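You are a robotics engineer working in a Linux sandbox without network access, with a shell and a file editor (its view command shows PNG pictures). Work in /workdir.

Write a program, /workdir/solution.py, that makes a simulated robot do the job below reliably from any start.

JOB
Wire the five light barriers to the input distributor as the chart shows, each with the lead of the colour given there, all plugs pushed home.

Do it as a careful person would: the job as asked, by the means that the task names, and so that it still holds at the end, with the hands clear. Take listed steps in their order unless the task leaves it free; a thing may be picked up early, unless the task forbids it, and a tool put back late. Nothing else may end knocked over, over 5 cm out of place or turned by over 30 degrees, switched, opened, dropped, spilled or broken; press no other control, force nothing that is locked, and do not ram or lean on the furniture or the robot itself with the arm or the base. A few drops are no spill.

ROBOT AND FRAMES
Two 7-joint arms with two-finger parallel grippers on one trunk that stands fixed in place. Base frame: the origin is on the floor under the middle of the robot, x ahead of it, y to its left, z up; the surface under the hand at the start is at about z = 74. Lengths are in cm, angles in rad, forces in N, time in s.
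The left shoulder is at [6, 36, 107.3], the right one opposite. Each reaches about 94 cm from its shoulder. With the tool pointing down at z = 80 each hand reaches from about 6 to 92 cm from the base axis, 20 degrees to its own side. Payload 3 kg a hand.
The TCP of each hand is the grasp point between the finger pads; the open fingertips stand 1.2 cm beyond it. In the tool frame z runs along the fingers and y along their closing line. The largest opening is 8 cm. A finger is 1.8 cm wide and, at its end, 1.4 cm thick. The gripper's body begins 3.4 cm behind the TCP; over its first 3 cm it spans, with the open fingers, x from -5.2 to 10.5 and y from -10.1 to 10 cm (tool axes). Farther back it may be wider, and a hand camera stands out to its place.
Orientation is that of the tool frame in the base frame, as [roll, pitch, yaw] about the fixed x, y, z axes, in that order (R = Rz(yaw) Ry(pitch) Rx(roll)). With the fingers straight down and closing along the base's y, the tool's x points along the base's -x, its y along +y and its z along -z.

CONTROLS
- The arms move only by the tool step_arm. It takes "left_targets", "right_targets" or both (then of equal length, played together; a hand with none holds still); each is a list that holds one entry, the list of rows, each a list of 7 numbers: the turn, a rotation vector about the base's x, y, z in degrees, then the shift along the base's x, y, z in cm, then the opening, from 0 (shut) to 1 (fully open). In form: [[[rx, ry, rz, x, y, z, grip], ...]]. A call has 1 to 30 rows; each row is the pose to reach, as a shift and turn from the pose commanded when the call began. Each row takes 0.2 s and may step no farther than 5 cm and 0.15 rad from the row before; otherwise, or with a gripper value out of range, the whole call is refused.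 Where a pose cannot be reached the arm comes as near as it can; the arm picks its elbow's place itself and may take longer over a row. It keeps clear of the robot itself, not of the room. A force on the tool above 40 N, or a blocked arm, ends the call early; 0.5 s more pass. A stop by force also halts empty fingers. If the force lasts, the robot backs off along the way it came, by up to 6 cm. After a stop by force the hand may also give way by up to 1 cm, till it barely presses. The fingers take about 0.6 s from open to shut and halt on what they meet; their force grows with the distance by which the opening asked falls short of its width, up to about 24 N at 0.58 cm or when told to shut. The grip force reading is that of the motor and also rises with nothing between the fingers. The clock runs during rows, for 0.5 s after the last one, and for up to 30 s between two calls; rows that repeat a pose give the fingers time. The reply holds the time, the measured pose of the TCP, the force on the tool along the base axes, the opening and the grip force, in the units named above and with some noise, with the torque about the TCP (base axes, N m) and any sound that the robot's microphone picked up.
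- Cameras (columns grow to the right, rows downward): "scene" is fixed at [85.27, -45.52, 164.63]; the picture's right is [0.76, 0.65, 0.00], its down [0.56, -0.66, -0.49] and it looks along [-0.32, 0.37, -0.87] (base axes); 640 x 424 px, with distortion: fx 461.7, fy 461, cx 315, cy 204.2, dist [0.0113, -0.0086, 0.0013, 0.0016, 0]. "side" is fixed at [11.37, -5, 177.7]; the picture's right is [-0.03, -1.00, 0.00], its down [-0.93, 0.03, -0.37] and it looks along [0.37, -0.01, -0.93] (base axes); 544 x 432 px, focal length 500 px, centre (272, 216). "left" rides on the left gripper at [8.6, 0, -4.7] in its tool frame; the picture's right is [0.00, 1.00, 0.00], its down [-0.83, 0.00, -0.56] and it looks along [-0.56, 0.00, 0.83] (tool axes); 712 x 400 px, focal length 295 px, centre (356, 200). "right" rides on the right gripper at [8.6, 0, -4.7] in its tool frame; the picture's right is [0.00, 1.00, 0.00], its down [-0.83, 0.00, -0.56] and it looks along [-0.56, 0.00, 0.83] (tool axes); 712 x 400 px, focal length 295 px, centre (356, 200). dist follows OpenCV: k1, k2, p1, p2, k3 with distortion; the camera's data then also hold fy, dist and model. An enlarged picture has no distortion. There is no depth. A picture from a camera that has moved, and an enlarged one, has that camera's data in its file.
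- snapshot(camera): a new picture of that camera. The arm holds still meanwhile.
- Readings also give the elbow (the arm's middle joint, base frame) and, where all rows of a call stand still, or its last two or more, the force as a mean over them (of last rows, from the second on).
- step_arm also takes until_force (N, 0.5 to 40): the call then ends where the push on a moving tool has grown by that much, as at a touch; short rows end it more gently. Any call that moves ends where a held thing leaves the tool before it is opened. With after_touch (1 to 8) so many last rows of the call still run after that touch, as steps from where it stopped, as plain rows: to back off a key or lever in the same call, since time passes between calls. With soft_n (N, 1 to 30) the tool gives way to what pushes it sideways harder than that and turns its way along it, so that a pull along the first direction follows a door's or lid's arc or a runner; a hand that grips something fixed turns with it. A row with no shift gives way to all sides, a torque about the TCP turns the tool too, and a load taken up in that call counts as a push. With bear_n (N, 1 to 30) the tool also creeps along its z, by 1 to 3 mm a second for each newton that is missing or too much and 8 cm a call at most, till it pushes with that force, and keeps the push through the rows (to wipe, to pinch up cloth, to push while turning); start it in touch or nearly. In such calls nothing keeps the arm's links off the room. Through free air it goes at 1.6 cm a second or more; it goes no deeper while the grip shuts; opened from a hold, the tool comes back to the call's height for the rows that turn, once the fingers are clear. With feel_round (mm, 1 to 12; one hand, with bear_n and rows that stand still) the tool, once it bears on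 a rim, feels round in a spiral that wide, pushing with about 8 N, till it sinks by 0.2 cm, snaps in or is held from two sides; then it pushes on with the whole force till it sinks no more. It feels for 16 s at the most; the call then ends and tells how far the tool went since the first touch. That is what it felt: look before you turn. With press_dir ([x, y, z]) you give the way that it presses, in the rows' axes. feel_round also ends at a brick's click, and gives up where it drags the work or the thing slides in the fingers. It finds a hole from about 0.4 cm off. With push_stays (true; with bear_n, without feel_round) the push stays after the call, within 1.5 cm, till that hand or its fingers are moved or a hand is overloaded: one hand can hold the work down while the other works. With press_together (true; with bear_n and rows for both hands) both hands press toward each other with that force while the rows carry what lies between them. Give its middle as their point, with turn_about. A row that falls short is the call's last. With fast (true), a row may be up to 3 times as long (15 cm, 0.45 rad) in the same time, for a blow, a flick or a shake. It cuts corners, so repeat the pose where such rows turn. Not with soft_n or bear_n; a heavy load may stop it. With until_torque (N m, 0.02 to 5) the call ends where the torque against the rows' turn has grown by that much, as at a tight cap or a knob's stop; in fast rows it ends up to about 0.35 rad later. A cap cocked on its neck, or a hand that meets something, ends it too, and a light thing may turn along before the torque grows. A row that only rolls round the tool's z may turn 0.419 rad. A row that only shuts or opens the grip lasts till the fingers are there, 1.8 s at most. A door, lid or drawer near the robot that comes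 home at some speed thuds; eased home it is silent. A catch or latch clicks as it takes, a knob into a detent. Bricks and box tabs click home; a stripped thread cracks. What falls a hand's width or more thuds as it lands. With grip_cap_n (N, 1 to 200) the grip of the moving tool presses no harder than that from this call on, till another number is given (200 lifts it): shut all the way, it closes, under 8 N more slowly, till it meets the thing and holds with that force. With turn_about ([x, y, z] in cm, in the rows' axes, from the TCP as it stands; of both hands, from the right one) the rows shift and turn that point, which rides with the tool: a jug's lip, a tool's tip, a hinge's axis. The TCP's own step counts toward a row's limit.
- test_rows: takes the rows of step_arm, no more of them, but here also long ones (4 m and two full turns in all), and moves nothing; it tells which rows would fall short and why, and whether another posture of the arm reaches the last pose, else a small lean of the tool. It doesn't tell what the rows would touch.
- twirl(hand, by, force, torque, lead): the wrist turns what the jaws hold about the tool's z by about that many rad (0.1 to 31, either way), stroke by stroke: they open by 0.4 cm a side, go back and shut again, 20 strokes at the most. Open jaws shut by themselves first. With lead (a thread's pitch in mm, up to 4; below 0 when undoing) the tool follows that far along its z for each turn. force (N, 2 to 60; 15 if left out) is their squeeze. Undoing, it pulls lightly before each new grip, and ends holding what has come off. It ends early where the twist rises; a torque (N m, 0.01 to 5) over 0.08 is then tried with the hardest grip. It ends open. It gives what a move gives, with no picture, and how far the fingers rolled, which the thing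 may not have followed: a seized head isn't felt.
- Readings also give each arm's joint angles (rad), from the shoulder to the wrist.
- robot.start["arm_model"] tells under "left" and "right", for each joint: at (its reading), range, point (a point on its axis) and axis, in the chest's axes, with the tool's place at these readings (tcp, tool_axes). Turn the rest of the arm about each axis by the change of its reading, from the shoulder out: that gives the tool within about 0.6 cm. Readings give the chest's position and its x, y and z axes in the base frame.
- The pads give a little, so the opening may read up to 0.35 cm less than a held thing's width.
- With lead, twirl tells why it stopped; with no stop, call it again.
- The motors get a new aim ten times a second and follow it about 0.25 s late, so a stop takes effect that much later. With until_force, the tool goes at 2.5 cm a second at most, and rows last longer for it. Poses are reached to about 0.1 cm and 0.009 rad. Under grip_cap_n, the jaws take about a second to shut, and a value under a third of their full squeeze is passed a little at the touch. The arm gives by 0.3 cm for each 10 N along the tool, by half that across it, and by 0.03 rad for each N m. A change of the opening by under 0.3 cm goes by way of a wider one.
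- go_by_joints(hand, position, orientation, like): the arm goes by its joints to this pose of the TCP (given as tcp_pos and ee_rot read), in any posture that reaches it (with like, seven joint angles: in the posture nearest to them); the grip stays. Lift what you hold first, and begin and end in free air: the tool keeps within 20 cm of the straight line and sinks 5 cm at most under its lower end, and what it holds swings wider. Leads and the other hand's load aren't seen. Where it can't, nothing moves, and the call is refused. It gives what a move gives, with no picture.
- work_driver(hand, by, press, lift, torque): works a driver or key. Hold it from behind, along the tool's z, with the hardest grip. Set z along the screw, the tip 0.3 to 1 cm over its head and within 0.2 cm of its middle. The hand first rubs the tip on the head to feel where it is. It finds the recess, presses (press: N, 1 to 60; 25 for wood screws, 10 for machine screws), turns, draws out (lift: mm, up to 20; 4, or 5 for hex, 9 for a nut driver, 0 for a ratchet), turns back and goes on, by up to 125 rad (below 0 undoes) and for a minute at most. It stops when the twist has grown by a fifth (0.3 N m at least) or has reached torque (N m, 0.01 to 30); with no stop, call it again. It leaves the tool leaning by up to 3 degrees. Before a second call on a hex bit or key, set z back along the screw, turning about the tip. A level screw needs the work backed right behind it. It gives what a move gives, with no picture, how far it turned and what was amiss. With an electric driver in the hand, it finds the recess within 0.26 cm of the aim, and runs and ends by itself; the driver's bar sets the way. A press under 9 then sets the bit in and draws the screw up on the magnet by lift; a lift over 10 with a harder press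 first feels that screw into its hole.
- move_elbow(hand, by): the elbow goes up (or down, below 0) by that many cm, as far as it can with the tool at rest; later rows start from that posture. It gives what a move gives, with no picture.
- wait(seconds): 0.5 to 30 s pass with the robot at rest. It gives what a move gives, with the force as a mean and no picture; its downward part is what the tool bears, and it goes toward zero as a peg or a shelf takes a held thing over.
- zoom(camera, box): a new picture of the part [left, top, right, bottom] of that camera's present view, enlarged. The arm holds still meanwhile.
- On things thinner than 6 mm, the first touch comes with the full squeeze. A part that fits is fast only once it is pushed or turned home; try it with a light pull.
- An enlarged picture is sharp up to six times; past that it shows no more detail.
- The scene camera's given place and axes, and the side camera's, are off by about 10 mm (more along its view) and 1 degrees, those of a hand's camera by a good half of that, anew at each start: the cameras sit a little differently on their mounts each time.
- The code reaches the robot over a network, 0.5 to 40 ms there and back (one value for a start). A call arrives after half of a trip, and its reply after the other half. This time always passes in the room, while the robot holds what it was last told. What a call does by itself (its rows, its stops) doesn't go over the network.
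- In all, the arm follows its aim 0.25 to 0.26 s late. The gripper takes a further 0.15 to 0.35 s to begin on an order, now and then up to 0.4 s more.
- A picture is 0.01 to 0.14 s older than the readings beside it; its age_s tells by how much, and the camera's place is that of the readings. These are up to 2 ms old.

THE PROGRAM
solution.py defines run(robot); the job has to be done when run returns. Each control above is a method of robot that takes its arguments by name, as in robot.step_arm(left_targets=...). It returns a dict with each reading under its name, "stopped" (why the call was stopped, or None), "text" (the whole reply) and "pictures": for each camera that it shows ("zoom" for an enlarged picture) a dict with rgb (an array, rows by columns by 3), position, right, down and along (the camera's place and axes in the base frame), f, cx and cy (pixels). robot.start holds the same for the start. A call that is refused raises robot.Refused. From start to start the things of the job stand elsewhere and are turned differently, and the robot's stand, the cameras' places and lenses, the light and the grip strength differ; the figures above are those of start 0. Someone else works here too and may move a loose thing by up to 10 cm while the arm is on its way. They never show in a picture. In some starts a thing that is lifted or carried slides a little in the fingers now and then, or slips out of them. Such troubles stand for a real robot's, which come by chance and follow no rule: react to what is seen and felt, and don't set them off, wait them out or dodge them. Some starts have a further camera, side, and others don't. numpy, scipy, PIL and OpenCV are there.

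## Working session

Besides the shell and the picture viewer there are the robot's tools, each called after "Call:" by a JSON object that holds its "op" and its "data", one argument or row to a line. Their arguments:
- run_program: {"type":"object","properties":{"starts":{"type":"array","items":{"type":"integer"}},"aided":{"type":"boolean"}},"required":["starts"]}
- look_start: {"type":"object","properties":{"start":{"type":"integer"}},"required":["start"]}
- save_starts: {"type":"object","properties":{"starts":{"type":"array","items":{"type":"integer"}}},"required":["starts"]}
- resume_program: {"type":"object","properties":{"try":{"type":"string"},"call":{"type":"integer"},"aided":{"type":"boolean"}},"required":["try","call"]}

Start 0 reads:
clock: 0.0
left_tcp_pos: [66.38, 13.51, 102.66]
left_ee_rot: [3.141, 0.0, -3.141]
left_ft_force: [0.7, -0.4, -0.2]
left_torque: [-0.04, -0.01, 0.0]
left_grip_width: 8.01
left_grip_force: 0.1
left_joint angles: [0.318, 0.328, 0.042, 1.744, -0.016, 1.07, 0.367]
left_elbow: [22.87, 29.95, 134.53]
right_tcp_pos: [51.83, -34.97, 106.13]
right_ee_rot: [3.142, 0.0, -3.141]
right_ft_force: [-0.3, -0.3, 0.0]
right_torque: [-0.03, 0.0, 0.0]
right_grip_width: 8.03
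right_grip_force: 0.1
right_joint angles: [0.003, -0.255, 0.017, 2.377, 0.005, 1.019, 0.017]
right_elbow: [6.11, -35.79, 139.8]
chest position: [0.0, -0.01, 107.3]
chest axes: [[1.0, 0.0, 0.0], [0.0, 1.0, 0.0], [0.0, 0.0, 1.0]]
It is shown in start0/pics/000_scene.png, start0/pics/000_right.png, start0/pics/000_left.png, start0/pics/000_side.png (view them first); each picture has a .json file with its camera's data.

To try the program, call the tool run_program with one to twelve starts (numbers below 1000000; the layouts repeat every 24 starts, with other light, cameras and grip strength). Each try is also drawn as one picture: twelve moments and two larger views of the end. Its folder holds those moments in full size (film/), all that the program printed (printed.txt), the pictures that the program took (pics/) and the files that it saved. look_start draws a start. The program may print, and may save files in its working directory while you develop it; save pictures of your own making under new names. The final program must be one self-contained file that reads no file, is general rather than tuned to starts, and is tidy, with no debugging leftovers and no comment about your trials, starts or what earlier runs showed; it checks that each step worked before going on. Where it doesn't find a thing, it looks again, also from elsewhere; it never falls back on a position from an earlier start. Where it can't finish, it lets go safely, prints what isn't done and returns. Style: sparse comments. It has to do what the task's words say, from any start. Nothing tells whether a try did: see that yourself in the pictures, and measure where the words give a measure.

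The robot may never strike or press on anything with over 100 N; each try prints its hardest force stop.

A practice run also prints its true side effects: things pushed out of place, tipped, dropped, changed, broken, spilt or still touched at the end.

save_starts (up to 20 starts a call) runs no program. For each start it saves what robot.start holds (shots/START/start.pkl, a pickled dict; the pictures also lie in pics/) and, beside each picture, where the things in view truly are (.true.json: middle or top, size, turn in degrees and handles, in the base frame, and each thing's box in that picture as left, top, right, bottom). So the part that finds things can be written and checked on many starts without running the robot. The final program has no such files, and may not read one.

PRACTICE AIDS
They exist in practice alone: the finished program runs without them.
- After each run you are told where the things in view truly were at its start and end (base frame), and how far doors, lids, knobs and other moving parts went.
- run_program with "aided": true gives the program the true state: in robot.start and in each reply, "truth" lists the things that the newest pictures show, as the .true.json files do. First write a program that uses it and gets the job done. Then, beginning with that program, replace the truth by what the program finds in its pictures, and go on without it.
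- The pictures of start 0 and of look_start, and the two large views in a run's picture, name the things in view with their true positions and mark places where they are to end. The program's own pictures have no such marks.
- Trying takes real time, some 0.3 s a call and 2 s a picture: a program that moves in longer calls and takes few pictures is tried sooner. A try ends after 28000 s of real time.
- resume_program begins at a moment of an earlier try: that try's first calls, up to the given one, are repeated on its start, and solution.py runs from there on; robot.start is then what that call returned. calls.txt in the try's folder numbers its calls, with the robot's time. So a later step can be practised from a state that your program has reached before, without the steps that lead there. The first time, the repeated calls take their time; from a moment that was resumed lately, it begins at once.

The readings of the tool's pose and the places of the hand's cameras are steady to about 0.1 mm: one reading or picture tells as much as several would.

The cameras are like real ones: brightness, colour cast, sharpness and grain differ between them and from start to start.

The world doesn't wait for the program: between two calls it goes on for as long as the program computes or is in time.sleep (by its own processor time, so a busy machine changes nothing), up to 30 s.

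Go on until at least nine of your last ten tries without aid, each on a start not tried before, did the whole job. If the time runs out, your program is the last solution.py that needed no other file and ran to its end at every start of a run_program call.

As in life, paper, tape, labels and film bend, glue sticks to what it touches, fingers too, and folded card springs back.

```bash
cd /workdir; ls -laR . | head -50; for f in start0/pics/*.json; do echo $f; cat $f; echo; done; nproc; free -g; python3 -c "import cv2, scipy, numpy, sys; print(cv2.__version__, scipy.__version__, numpy.__version__, sys.version)"
```

```text
.:
total 16
drwxr-xr-x  4 agent agent 4096 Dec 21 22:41 .
drwxr-xr-x 22 root  root  4096 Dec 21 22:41 ..
drwxr-xr-x  2 agent agent 4096 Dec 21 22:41 pics
drwxr-xr-x  3 agent agent 4096 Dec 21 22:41 start0

./pics:
total 8
drwxr-xr-x 2 agent agent 4096 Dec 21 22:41 .
drwxr-xr-x 4 agent agent 4096 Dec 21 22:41 ..

./start0:
total 12
drwxr-xr-x 3 agent agent 4096 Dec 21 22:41 .
drwxr-xr-x 4 agent agent 4096 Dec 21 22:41 ..
drwxr-xr-x 2 agent agent 4096 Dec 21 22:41 pics

./start0/pics:
total 1488
drwxr-xr-x 2 agent agent   4096 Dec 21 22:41 .
drwxr-xr-x 3 agent agent   4096 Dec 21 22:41 ..
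-rw-r--r-- 1 agent agent    194 Jan  1  1970 000_left.json
-rw-r--r-- 1 agent agent 387241 Jan  1  1970 000_left.png
-rw-r--r-- 1 agent agent    194 Jan  1  1970 000_right.json
-rw-r--r-- 1 agent agent 358515 Jan  1  1970 000_right.png
-rw-r--r-- 1 agent agent    274 Jan  1  1970 000_scene.json
-rw-r--r-- 1 agent agent 402980 Jan  1  1970 000_scene.png
-rw-r--r-- 1 agent agent    195 Jan  1  1970 000_side.json
-rw-r--r-- 1 agent agent 343082 Jan  1  1970 000_side.png
start0/pics/000_left.json
{"position": [57.75, 13.51, 107.34], "right": [0.0016, 1.0, 0.0005], "down": [0.8266, -0.0017, 0.5628], "along": [0.5628, -0.0005, -0.8266], "f": 294.6, "cx": 356.0, "cy": 200.0, "age_s": 0.041}
start0/pics/000_right.json
{"position": [43.37, -34.99, 110.73], "right": [0.0014, 1.0, 0.0006], "down": [0.8267, -0.0015, 0.5626], "along": [0.5626, -0.0003, -0.8267], "f": 294.6, "cx": 356.0, "cy": 200.0, "age_s": 0.02}
start0/pics/000_scene.json
{"position": [85.27, -45.52, 164.63], "right": [0.7611, 0.6487, 0.0], "down": [0.5646, -0.6624, -0.4925], "along": [-0.3194, 0.3748, -0.8703], "f": 461.7, "cx": 315.0, "cy": 204.2, "fy": 461.0, "dist": [0.0113, -0.0086, 0.0013, 0.0016, 0], "model": "radial", "age_s": 0.045}
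start0/pics/000_side.json
{"position": [11.37, -5.0, 177.7], "right": [-0.0327, -0.9995, 0.0], "down": [-0.9266, 0.0303, -0.3749], "along": [0.3747, -0.0123, -0.9271], "f": 500.3, "cx": 272.0, "cy": 216.0, "age_s": 0.044}
2
               total        used        free      shared  buff/cache   available
Mem:               3           0           3           0           0           3
Swap:              0           0           0
4.12.0 1.16.1 2.3.5 3.13.15 (main, Aug  5 2026, 12:25:43) [GCC 15.3.0]
```

View /workdir/start0/pics/000_scene.png

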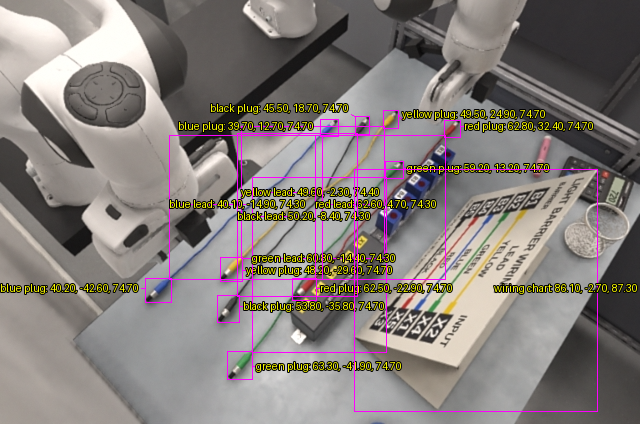

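View /workdir/start0/pics/000_right.png

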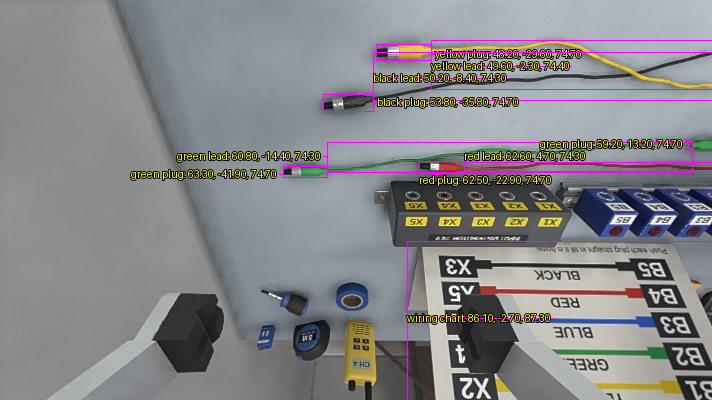

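View /workdir/start0/pics/000_left.png

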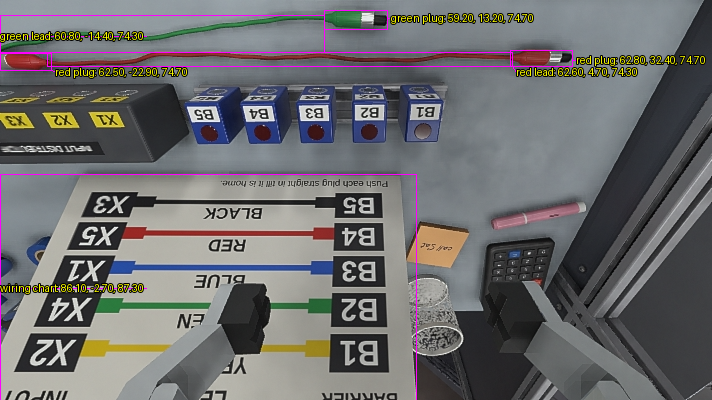

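View /workdir/start0/pics/000_side.png

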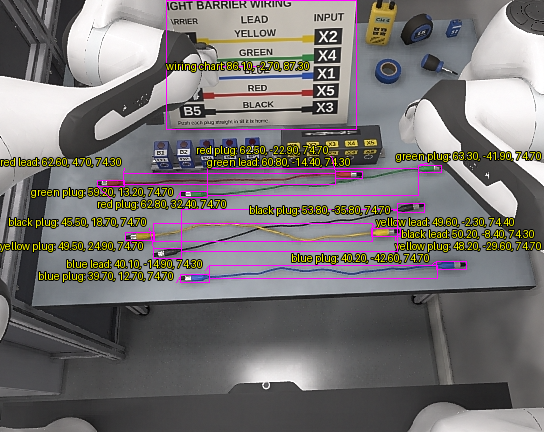

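Call:
{"op": "save_starts", "data": {
  "starts": [0,1,2,3,4,5,6,7,8,9,10,11,12,13,14,15,16,17,18,19]
}}

```text
shots/0: start.pkl, pics/000_scene.true.json, pics/000_right.true.json, pics/000_left.true.json, pics/000_side.true.json
shots/1: start.pkl, pics/000_scene.true.json, pics/000_right.true.json, pics/000_left.true.json, pics/000_side.true.json
shots/2: start.pkl, pics/000_scene.true.json, pics/000_right.true.json, pics/000_left.true.json, pics/000_side.true.json
shots/3: start.pkl, pics/000_scene.true.json, pics/000_right.true.json, pics/000_left.true.json, pics/000_side.true.json
shots/4: start.pkl, pics/000_scene.true.json, pics/000_right.true.json, pics/000_left.true.json, pics/000_side.true.json
shots/5: start.pkl, pics/000_scene.true.json, pics/000_right.true.json, pics/000_left.true.json, pics/000_side.true.json
shots/6: start.pkl, pics/000_scene.true.json, pics/000_right.true.json, pics/000_left.true.json, pics/000_side.true.json
shots/7: start.pkl, pics/000_scene.true.json, pics/000_right.true.json, pics/000_left.true.json, pics/000_side.true.json
shots/8: start.pkl, pics/000_scene.true.json, pics/000_right.true.json, pics/000_left.true.json, pics/000_side.true.json
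shots/9: start.pkl, pics/000_scene.true.json, pics/000_right.true.json, pics/000_left.true.json, pics/000_side.true.json
shots/10: start.pkl, pics/000_scene.true.json, pics/000_right.true.json, pics/000_left.true.json, pics/000_side.true.json
shots/11: start.pkl, pics/000_scene.true.json, pics/000_right.true.json, pics/000_left.true.json, pics/000_side.true.json
shots/12: start.pkl, pics/000_scene.true.json, pics/000_right.true.json, pics/000_left.true.json, pics/000_side.true.json
shots/13: start.pkl, pics/000_scene.true.json, pics/000_right.true.json, pics/000_left.true.json, pics/000_side.true.json
shots/14: start.pkl, pics/000_scene.true.json, pics/000_right.true.json, pics/000_left.true.json, pics/000_side.true.json
shots/15: start.pkl, pics/000_scene.true.json, pics/000_right.true.json, pics/000_left.true.json, pics/000_side.true.json
shots/16: start.pkl, pics/000_scene.true.json, pics/000_right.true.json, pics/000_left.true.json, pics/000_side.true.json
shots/17: start.pkl, pics/000_scene.true.json, pics/000_right.true.json, pics/000_left.true.json, pics/000_side.true.json
shots/18: start.pkl, pics/000_scene.true.json, pics/000_right.true.json, pics/000_left.true.json, pics/000_side.true.json
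shots/19: start.pkl, pics/000_scene.true.json, pics/000_right.true.json, pics/000_left.true.json, pics/000_side.true.json
```

```bash
cd /workdir; ls -R shots | head -40; cat shots/0/pics/*.true.json | head -300
```

```text
shots:
0
1
10
11
12
13
14
15
16
17
18
19
2
3
4
5
6
7
8
9

shots/0:
pics
start.pkl

shots/0/pics:
000_left.json
000_left.png
000_left.true.json
000_right.json
000_right.png
000_right.true.json
000_scene.json
000_scene.png
000_scene.true.json
000_side.json
000_side.png
000_side.true.json

{"time_s": 0.0, "things": [{"name": "yellow lead", "centre": [49.6, -2.3, 74.4], "corners": [[49.7, 21.7, 74.7], [49.7, 21.7, 74.7], [48.1, -26.4, 74.7], [48.1, -26.4, 74.7]], "top_z": 74.8}, {"name": "yellow plug", "centre": [49.5, 24.9, 74.7], "size": [1.5, 1.5, 5.3], "yaw": 3.0, "tilt": 90, "foot_top_z": [73.8, 75.6]}, {"name": "yellow plug", "centre": [48.2, -29.6, 74.7], "size": [1.5, 1.5, 5.3], "yaw": -178.0, "tilt": 90, "foot_top_z": [73.8, 75.6]}, {"name": "green lead", "centre": [60.8, -14.4, 74.3], "corners": [[63.2, -38.7, 74.7], [59.0, 9.9, 74.7], [59.0, 9.9, 74.7], [63.2, -38.7, 74.7]], "top_z": 74.8, "box": [0, 15, 324, 52]}, {"name": "green plug", "centre": [59.2, 13.2, 74.7], "size": [1.5, 1.5, 5.3], "yaw": -3.0, "tilt": 90, "foot_top_z": [73.8, 75.6], "box": [324, 10, 387, 29]}, {"name": "green plug", "centre": [63.3, -41.9, 74.7], "size": [1.5, 1.5, 5.3], "yaw": -178.0, "tilt": 90, "foot_top_z": [73.8, 75.6]}, {"name": "blue lead", "centre": [40.1, -14.9, 74.3], "corners": [[40.1, -39.3, 74.7], [39.7, 9.5, 74.7], [39.7, 9.5, 74.7], [40.1, -39.3, 74.7]], "top_z": 74.8}, {"name": "blue plug", "centre": [39.7, 12.7, 74.7], "size": [1.5, 1.5, 5.3], "yaw": 0.0, "tilt": 90, "foot_top_z": [73.8, 75.6]}, {"name": "blue plug", "centre": [40.2, -42.6, 74.7],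 "size": [1.5, 1.5, 5.3], "yaw": -180.0, "tilt": 90, "foot_top_z": [73.8, 75.6]}, {"name": "red lead", "centre": [62.6, 4.7, 74.3], "corners": [[62.7, -19.7, 74.7], [62.7, 29.2, 74.7], [62.7, 29.2, 74.7], [62.7, -19.7, 74.7]], "top_z": 74.8, "box": [47, 52, 512, 66]}, {"name": "red plug", "centre": [62.8, 32.4, 74.7], "size": [1.5, 1.5, 5.3], "yaw": 179.0, "tilt": 90, "foot_top_z": [73.8, 75.6], "box": [510, 50, 572, 66]}, {"name": "red plug", "centre": [62.5, -22.9, 74.7], "size": [1.5, 1.5, 5.3], "yaw": -3.0, "tilt": 90, "foot_top_z": [73.8, 75.6], "box": [0, 53, 51, 70]}, {"name": "black lead", "centre": [50.2, -8.4, 74.3], "corners": [[53.3, -32.6, 74.7], [46.0, 15.5, 74.7], [46.0, 15.5, 74.7], [53.3, -32.6, 74.7]], "top_z": 74.8}, {"name": "black plug", "centre": [45.5, 18.7, 74.7], "size": [1.5, 1.5, 5.3], "yaw": 9.0, "tilt": 90, "foot_top_z": [73.8, 75.6]}, {"name": "black plug", "centre": [53.8, -35.8, 74.7], "size": [1.5, 1.5, 5.3], "yaw": -171.0, "tilt": 90, "foot_top_z": [73.8, 75.6]}, {"name": "wiring chart", "centre": [86.1, -2.7, 87.3], "size": [42.0, 19.3, 26.5], "yaw": -91.0, "tilt": 0, "foot_top_z": [74.0, 100.5], "box": [0, 174, 416, 400]}]}{"time_s": 0.0, "things": [{"name": "yellow lead", "centre": [49.6, -2.3, 74.4], "corners": [[49.7, 21.7, 74.7], [49.7, 21.7, 74.7], [48.1, -26.4, 74.7], [48.1, -26.4, 74.7]], "top_z": 74.8, "box": [431, 40, 712, 89]}, {"name": "yellow plug", "centre": [49.5, 24.9, 74.7], "size": [1.5, 1.5, 5.3], "yaw": 3.0, "tilt": 90, "foot_top_z": [73.8, 75.6]}, {"name": "yellow plug", "centre": [48.2, -29.6, 74.7], "size": [1.5, 1.5, 5.3], "yaw": -178.0, "tilt": 90, "foot_top_z": [73.8, 75.6], "box": [376, 44, 431, 60]}, {"name": "green lead", "centre": [60.8, -14.4, 74.3], "corners": [[63.2, -38.7, 74.7], [59.0, 9.9, 74.7], [59.0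, 9.9, 74.7], [63.2, -38.7, 74.7]], "top_z": 74.8, "box": [327, 142, 692, 172]}, {"name": "green plug", "centre": [59.2, 13.2, 74.7], "size": [1.5, 1.5, 5.3], "yaw": -3.0, "tilt": 90, "foot_top_z": [73.8, 75.6], "box": [689, 139, 712, 151]}, {"name": "green plug", "centre": [63.3, -41.9, 74.7], "size": [1.5, 1.5, 5.3], "yaw": -178.0, "tilt": 90, "foot_top_z": [73.8, 75.6], "box": [283, 166, 327, 177]}, {"name": "blue lead", "centre": [40.1, -14.9, 74.3], "corners": [[40.1, -39.3, 74.7], [39.7, 9.5, 74.7], [39.7, 9.5, 74.7], [40.1, -39.3, 74.7]], "top_z": 74.8}, {"name": "blue plug", "centre": [39.7, 12.7, 74.7], "size": [1.5, 1.5, 5.3], "yaw": 0.0, "tilt": 90, "foot_top_z": [73.8, 75.6]}, {"name": "blue plug", "centre": [40.2, -42.6, 74.7], "size": [1.5, 1.5, 5.3], "yaw": -180.0, "tilt": 90, "foot_top_z": [73.8, 75.6]}, {"name": "red lead", "centre": [62.6, 4.7, 74.3], "corners": [[62.7, -19.7, 74.7], [62.7, 29.2, 74.7], [62.7, 29.2, 74.7], [62.7, -19.7, 74.7]], "top_z": 74.8, "box": [464, 162, 712, 171]}, {"name": "red plug", "centre": [62.8, 32.4, 74.7], "size": [1.5, 1.5, 5.3], "yaw": 179.0, "tilt": 90, "foot_top_z": [73.8, 75.6]}, {"name": "red plug", "centre": [62.5, -22.9, 74.7], "size": [1.5, 1.5, 5.3], "yaw": -3.0, "tilt": 90, "foot_top_z": [73.8, 75.6], "box": [419, 161, 464, 173]}, {"name": "black lead", "centre": [50.2, -8.4, 74.3], "corners": [[53.3, -32.6, 74.7], [46.0, 15.5, 74.7], [46.0, 15.5, 74.7], [53.3, -32.6, 74.7]], "top_z": 74.8, "box": [373, 52, 712, 100]}, {"name": "black plug", "centre": [45.5, 18.7, 74.7], "size": [1.5, 1.5, 5.3], "yaw": 9.0, "tilt": 90, "foot_top_z": [73.8, 75.6]}, {"name": "black plug", "centre": [53.8, -35.8, 74.7], "size": [1.5, 1.5, 5.3], "yaw": -171.0, "tilt": 90, "foot_top_z": [73.8, 75.6], "box": [323, 94, 373, 111]}, {"name":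 "wiring chart", "centre": [86.1, -2.7, 87.3], "size": [42.0, 19.3, 26.5], "yaw": -91.0, "tilt": 0, "foot_top_z": [74.0, 100.5], "box": [407, 241, 712, 400]}]}{"time_s": 0.0, "things": [{"name": "yellow lead", "centre": [49.6, -2.3, 74.4], "corners": [[49.7, 21.7, 74.7], [49.7, 21.7, 74.7], [48.1, -26.4, 74.7], [48.1, -26.4, 74.7]], "top_z": 74.8, "box": [241, 126, 384, 258]}, {"name": "yellow plug", "centre": [49.5, 24.9, 74.7], "size": [1.5, 1.5, 5.3], "yaw": 3.0, "tilt": 90, "foot_top_z": [73.8, 75.6], "box": [383, 110, 398, 128]}, {"name": "yellow plug", "centre": [48.2, -29.6, 74.7], "size": [1.5, 1.5, 5.3], "yaw": -178.0, "tilt": 90, "foot_top_z": [73.8, 75.6], "box": [220, 257, 242, 281]}, {"name": "green lead", "centre": [60.8, -14.4, 74.3], "corners": [[63.2, -38.7, 74.7], [59.0, 9.9, 74.7], [59.0, 9.9, 74.7], [63.2, -38.7, 74.7]], "top_z": 74.8, "box": [252, 177, 386, 352]}, {"name": "green plug", "centre": [59.2, 13.2, 74.7], "size": [1.5, 1.5, 5.3], "yaw": -3.0, "tilt": 90, "foot_top_z": [73.8, 75.6], "box": [385, 161, 403, 178]}, {"name": "green plug", "centre": [63.3, -41.9, 74.7], "size": [1.5, 1.5, 5.3], "yaw": -178.0, "tilt": 90, "foot_top_z": [73.8, 75.6], "box": [227, 351, 252, 379]}, {"name": "blue lead", "centre": [40.1, -14.9, 74.3], "corners": [[40.1, -39.3, 74.7], [39.7, 9.5, 74.7], [39.7, 9.5, 74.7], [40.1, -39.3, 74.7]], "top_z": 74.8, "box": [169, 135, 322, 279]}, {"name": "blue plug", "centre": [39.7, 12.7, 74.7], "size": [1.5, 1.5, 5.3], "yaw": 0.0, "tilt": 90, "foot_top_z": [73.8, 75.6], "box": [320, 119, 338, 136]}, {"name": "blue plug", "centre": [40.2, -42.6, 74.7], "size": [1.5, 1.5, 5.3], "yaw": -180.0, "tilt": 90, "foot_top_z": [73.8, 75.6], "box": [145, 278, 171, 302]}, {"name": "red lead", "centre": [62.6, 4.7, 74.3], "corners": [[62.7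, -19.7, 74.7], [62.7, 29.2, 74.7], [62.7, 29.2, 74.7], [62.7, -19.7, 74.7]], "top_z": 74.8, "box": [315, 135, 445, 279]}, {"name": "red plug", "centre": [62.8, 32.4, 74.7], "size": [1.5, 1.5, 5.3], "yaw": 179.0, "tilt": 90, "foot_top_z": [73.8, 75.6], "box": [444, 120, 460, 137]}, {"name": "red plug", "centre": [62.5, -22.9, 74.7], "size": [1.5, 1.5, 5.3], "yaw": -3.0, "tilt": 90, "foot_top_z": [73.8, 75.6], "box": [292, 278, 316, 300]}, {"name": "black lead", "centre": [50.2, -8.4, 74.3], "corners": [[53.3, -32.6, 74.7], [46.0, 15.5, 74.7], [46.0, 15.5, 74.7], [53.3, -32.6, 74.7]], "top_z": 74.8, "box": [237, 133, 357, 296]}, {"name": "black plug", "centre": [45.5, 18.7, 74.7], "size": [1.5, 1.5, 5.3], "yaw": 9.0, "tilt": 90, "foot_top_z": [73.8, 75.6], "box": [355, 116, 369, 134]}, {"name": "black plug", "centre": [53.8, -35.8, 74.7], "size": [1.5, 1.5, 5.3], "yaw": -171.0, "tilt": 90, "foot_top_z": [73.8, 75.6], "box": [217, 295, 239, 322]}, {"name": "wiring chart", "centre": [86.1, -2.7, 87.3], "size": [42.0, 19.3, 26.5], "yaw": -91.0, "tilt": 0, "foot_top_z": [74.0, 100.5], "box": [354, 169, 597, 411]}]}{"time_s": 0.0, "things": [{"name": "yellow lead", "centre": [49.6, -2.3, 74.4], "corners": [[49.7, 21.7, 74.7], [49.7, 21.7, 74.7], [48.1, -26.4, 74.7], [48.1, -26.4, 74.7]], "top_z": 74.8, "box": [153, 223, 372, 241]}, {"name": "yellow plug", "centre": [49.5, 24.9, 74.7], "size": [1.5, 1.5, 5.3], "yaw": 3.0, "tilt": 90, "foot_top_z": [73.8, 75.6], "box": [125, 232, 154, 240]}, {"name": "yellow plug", "centre": [48.2, -29.6, 74.7], "size": [1.5, 1.5, 5.3], "yaw": -178.0, "tilt": 90, "foot_top_z": [73.8, 75.6], "box": [371, 228, 400, 236]}, {"name": "green lead", "centre": [60.8, -14.4, 74.3], "corners": [[63.2, -38.7, 74.7], [59.0, 9.9, 74.7], [59.0, 9.9, 74.7], [63.2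, -38.7, 74.7]], "top_z": 74.8, "box": [207, 168, 418, 195]}, {"name": "green plug", "centre": [59.2, 13.2, 74.7], "size": [1.5, 1.5, 5.3], "yaw": -3.0, "tilt": 90, "foot_top_z": [73.8, 75.6], "box": [180, 191, 207, 197]}, {"name": "green plug", "centre": [63.3, -41.9, 74.7], "size": [1.5, 1.5, 5.3], "yaw": -178.0, "tilt": 90, "foot_top_z": [73.8, 75.6], "box": [418, 165, 441, 172]}, {"name": "blue lead", "centre": [40.1, -14.9, 74.3], "corners": [[40.1, -39.3, 74.7], [39.7, 9.5, 74.7], [39.7, 9.5, 74.7], [40.1, -39.3, 74.7]], "top_z": 74.8, "box": [209, 265, 437, 278]}, {"name": "blue plug", "centre": [39.7, 12.7, 74.7], "size": [1.5, 1.5, 5.3], "yaw": 0.0, "tilt": 90, "foot_top_z": [73.8, 75.6], "box": [180, 274, 209, 282]}, {"name": "blue plug", "centre": [40.2, -42.6, 74.7], "size": [1.5, 1.5, 5.3], "yaw": -180.0, "tilt": 90, "foot_top_z": [73.8, 75.6], "box": [436, 261, 466, 269]}, {"name": "red lead", "centre": [62.6, 4.7, 74.3], "corners": [[62.7, -19.7, 74.7], [62.7, 29.2, 74.7], [62.7, 29.2, 74.7], [62.7, -19.7, 74.7]], "top_z": 74.8, "box": [123, 173, 335, 184]}, {"name": "red plug", "centre": [62.8, 32.4, 74.7], "size": [1.5, 1.5, 5.3], "yaw": 179.0, "tilt": 90, "foot_top_z": [73.8, 75.6], "box": [97, 180, 124, 186]}, {"name": "red plug", "centre": [62.5, -22.9, 74.7], "size": [1.5, 1.5, 5.3], "yaw": -3.0, "tilt": 90, "foot_top_z": [73.8, 75.6], "box": [335, 171, 362, 178]}, {"name": "black lead", "centre": [50.2, -8.4, 74.3], "corners": [[53.3, -32.6, 74.7], [46.0, 15.5, 74.7], [46.0, 15.5, 74.7], [53.3, -32.6, 74.7]], "top_z": 74.8, "box": [181, 209, 397, 251]}, {"name": "black plug", "centre": [45.5, 18.7, 74.7], "size": [1.5, 1.5, 5.3], "yaw": 9.0, "tilt": 90, "foot_top_z": [73.8, 75.6], "box": [153, 248, 181, 258]}, {"name": "black plug", "centre": [53.8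, -35.8, 74.7], "size": [1.5, 1.5, 5.3], "yaw": -171.0, "tilt": 90, "foot_top_z": [73.8, 75.6], "box": [397, 203, 424, 212]}, {"name": "wiring chart", "centre": [86.1, -2.7, 87.3], "size": [42.0, 19.3, 26.5], "yaw": -91.0, "tilt": 0, "foot_top_z": [74.0, 100.5], "box": [166, 0, 356, 129]}]}
```

Call:
{"op": "save_starts", "data": {
  "starts": [20,21,22,23,24,25,26,27]
}}

```text
shots/20: start.pkl, pics/000_scene.true.json, pics/000_right.true.json, pics/000_left.true.json, pics/000_side.true.json
shots/21: start.pkl, pics/000_scene.true.json, pics/000_right.true.json, pics/000_left.true.json, pics/000_side.true.json
shots/22: start.pkl, pics/000_scene.true.json, pics/000_right.true.json, pics/000_left.true.json, pics/000_side.true.json
shots/23: start.pkl, pics/000_scene.true.json, pics/000_right.true.json, pics/000_left.true.json, pics/000_side.true.json
shots/24: start.pkl, pics/000_scene.true.json, pics/000_right.true.json, pics/000_left.true.json, pics/000_side.true.json
shots/25: start.pkl, pics/000_scene.true.json, pics/000_right.true.json, pics/000_left.true.json, pics/000_side.true.json
shots/26: start.pkl, pics/000_scene.true.json, pics/000_right.true.json, pics/000_left.true.json, pics/000_side.true.json
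shots/27: start.pkl, pics/000_scene.true.json, pics/000_right.true.json, pics/000_left.true.json, pics/000_side.true.json
```

```bash
cd /workdir; mkdir -p dev view; cat > dev/mont.py <<'E'
import sys, cv2, numpy as np
def montage(files, cols, out, scale=1.0, labels=None):
    ims=[cv2.imread(f) if isinstance(f,str) else f for f in files]
    ims=[np.zeros((10,10,3),np.uint8) if i is None else i for i in ims]
    if scale!=1: ims=[cv2.resize(i,None,fx=scale,fy=scale,interpolation=cv2.INTER_AREA if scale<1 else cv2.INTER_CUBIC) for i in ims]
    h=max(i.shape[0] for i in ims); w=max(i.shape[1] for i in ims)
    rows=(len(ims)+cols-1)//cols
    M=np.zeros((rows*h,cols*w,3),np.uint8)
    for k,i in enumerate(ims):
        y,x=(k//cols)*h,(k%cols)*w
        M[y:y+i.shape[0],x:x+i.shape[1]]=i
        t=labels[k] if labels else (files[k].split('/')[-1] if isinstance(files[k],str) else str(k))
        cv2.putText(M,str(t),(x+3,y+14),0,0.45,(0,255,255),1)
    cv2.imwrite(out,M)
if __name__=='__main__':
    montage(sys.argv[4:],int(sys.argv[1]),sys.argv[3],float(sys.argv[2]))
E
python3 - <<'E'
import sys; sys.path.insert(0,'dev')
from mont import montage
montage([f'shots/{i}/pics/000_scene.png' for i in range(9)],3,'view/a.png',labels=list(range(9)))
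montage([f'shots/{i}/pics/000_side.png' for i in range(9)],3,'view/b.png',labels=list(range(9)))
import pickle
d=pickle.load(open('shots/0/start.pkl','rb'))
for k,v in d.items():
    if k=='pictures':
        for kk,vv in v.items(): print(kk,{a:(b if a!='rgb' else b.shape) for a,b in vv.items()})
    else: print(k,v)
E
```

```text
stopped None
text clock: 0.0
left_tcp_pos: [66.38, 13.51, 102.66]
left_ee_rot: [3.141, 0.0, -3.141]
left_ft_force: [0.7, -0.4, -0.2]
left_torque: [-0.04, -0.01, 0.0]
left_grip_width: 8.01
left_grip_force: 0.1
left_joint angles: [0.318, 0.328, 0.042, 1.744, -0.016, 1.07, 0.367]
left_elbow: [22.87, 29.95, 134.53]
right_tcp_pos: [51.83, -34.97, 106.13]
right_ee_rot: [3.142, 0.0, -3.141]
right_ft_force: [-0.3, -0.3, 0.0]
right_torque: [-0.03, 0.0, 0.0]
right_grip_width: 8.03
right_grip_force: 0.1
right_joint angles: [0.003, -0.255, 0.017, 2.377, 0.005, 1.019, 0.017]
right_elbow: [6.11, -35.79, 139.8]
chest position: [0.0, -0.01, 107.3]
chest axes: [[1.0, 0.0, 0.0], [0.0, 1.0, 0.0], [0.0, 0.0, 1.0]]
clock 0.0
left_tcp_pos [66.38, 13.51, 102.66]
left_ee_rot [3.141, 0.0, -3.141]
left_ft_force [0.7, -0.4, -0.2]
left_torque [-0.04, -0.01, 0.0]
left_grip_width 8.01
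left_grip_force 0.1
left_joint angles [0.318, 0.328, 0.042, 1.744, -0.016, 1.07, 0.367]
left_elbow [22.87, 29.95, 134.53]
right_tcp_pos [51.83, -34.97, 106.13]
right_ee_rot [3.142, 0.0, -3.141]
right_ft_force [-0.3, -0.3, 0.0]
right_torque [-0.03, 0.0, 0.0]
right_grip_width 8.03
right_grip_force 0.1
right_joint angles [0.003, -0.255, 0.017, 2.377, 0.005, 1.019, 0.017]
right_elbow [6.11, -35.79, 139.8]
chest position [0.0, -0.01, 107.3]
chest axes [[1.0, 0.0, 0.0], [0.0, 1.0, 0.0], [0.0, 0.0, 1.0]]
scene {'position': array([ 85.27, -45.52, 164.63]), 'right': array([0.7611, 0.6487, 0.    ]), 'down': array([ 0.5646, -0.6624, -0.4925]), 'along': array([-0.3194,  0.3748, -0.8703]), 'f': 461.7, 'cx': 315.0, 'cy': 204.2, 'fy': 461.0, 'dist': array([ 0.0113, -0.0086,  0.0013,  0.0016,  0.    ]), 'model': 'radial', 'age_s': 0.045, 'rgb': (424, 640, 3)}
right {'position': array([ 43.37, -34.99, 110.73]), 'right': array([1.4e-03, 1.0e+00, 6.0e-04]), 'down': array([ 0.8267, -0.0015,  0.5626]), 'along': array([ 5.626e-01, -3.000e-04, -8.267e-01]), 'f': 294.6, 'cx': 356.0, 'cy': 200.0, 'age_s': 0.02, 'rgb': (400, 712, 3)}
left {'position': array([ 57.75,  13.51, 107.34]), 'right': array([1.6e-03, 1.0e+00, 5.0e-04]), 'down': array([ 0.8266, -0.0017,  0.5628]), 'along': array([ 5.628e-01, -5.000e-04, -8.266e-01]), 'f': 294.6, 'cx': 356.0, 'cy': 200.0, 'age_s': 0.041, 'rgb': (400, 712, 3)}
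side {'position': array([ 11.37,  -5.  , 177.7 ]), 'right': array([-0.0327, -0.9995,  0.    ]), 'down': array([-0.9266,  0.0303, -0.3749]), 'along': array([ 0.3747, -0.0123, -0.9271]), 'f': 500.3, 'cx': 272.0, 'cy': 216.0, 'age_s': 0.044, 'rgb': (432, 544, 3)}
arm_model {'left': {'at': [0.31852, 0.32812, 0.04259, 1.74446, -0.01571, 1.06936, 0.36634], 'range': [[-2.86234, 2.86234], [-1.72788, 1.72788], [-2.86234, 2.86234], [0.10472, 3.03687], [-2.86234, 2.86234], [-0.57596, 3.12414], [-3.64774, 2.07694]], 'point': [[6.0, 36.0, 0.0], [6.0, 36.0, 0.0], [15.67, 32.81, 29.91], [22.97, 30.03, 27.26], [58.16, 16.67, 16.04], [58.16, 16.67, 16.04], [66.37, 13.52, 5.34]], 'axis': [[0.0, 0.0, -1.0], [0.3131, 0.9497, 0.0], [-0.306, 0.1009, -0.9467], [0.3512, 0.9362, -0.0137], [-0.8187, 0.3142, 0.4806], [0.3583, 0.9336, 0.0], [-0.0002, 0.0001, 1.0]], 'slides': [False, False, False, False, False, False, False], 'tcp': [66.38, 13.52, -4.66], 'tool_axes': [[-1.0, 0.0, -0.0002], [0.0, 1.0, -0.0001], [0.0002, -0.0001, -1.0]]}, 'right': {'at': [0.00349, -0.25447, 0.01815, 2.37784, 0.00541, 1.01857, 0.01815], 'range': [[-2.86234, 2.86234], [-1.72788, 1.72788], [-2.86234, 2.86234], [0.10472, 3.03687], [-2.86234, 2.86234], [-0.57596, 3.12414], [-3.64774, 2.07694]], 'point': [[6.0, -36.0, 0.0], [6.0, -36.0, 0.0], [-1.96, -36.03, 30.58], [6.03, -35.85, 32.66], [43.04, -35.13, 19.53], [43.04, -35.13, 19.53], [51.83, -34.97, 8.83]], 'axis': [[0.0, 0.0, 1.0], [-0.0034, 1.0, 0.0], [-0.2518, -0.0009, 0.9678], [-0.021, 0.9998, -0.0046], [0.8511, 0.0155, -0.5248], [-0.0182, 0.9998, 0.0], [-0.0002, 0.0, -1.0]], 'slides': [False, False, False, False, False, False, False], 'tcp': [51.83, -34.97, -1.17], 'tool_axes': [[-1.0, -0.0001, 0.0002], [-0.0001, 1.0, 0.0], [-0.0002, 0.0, -1.0]]}}
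```

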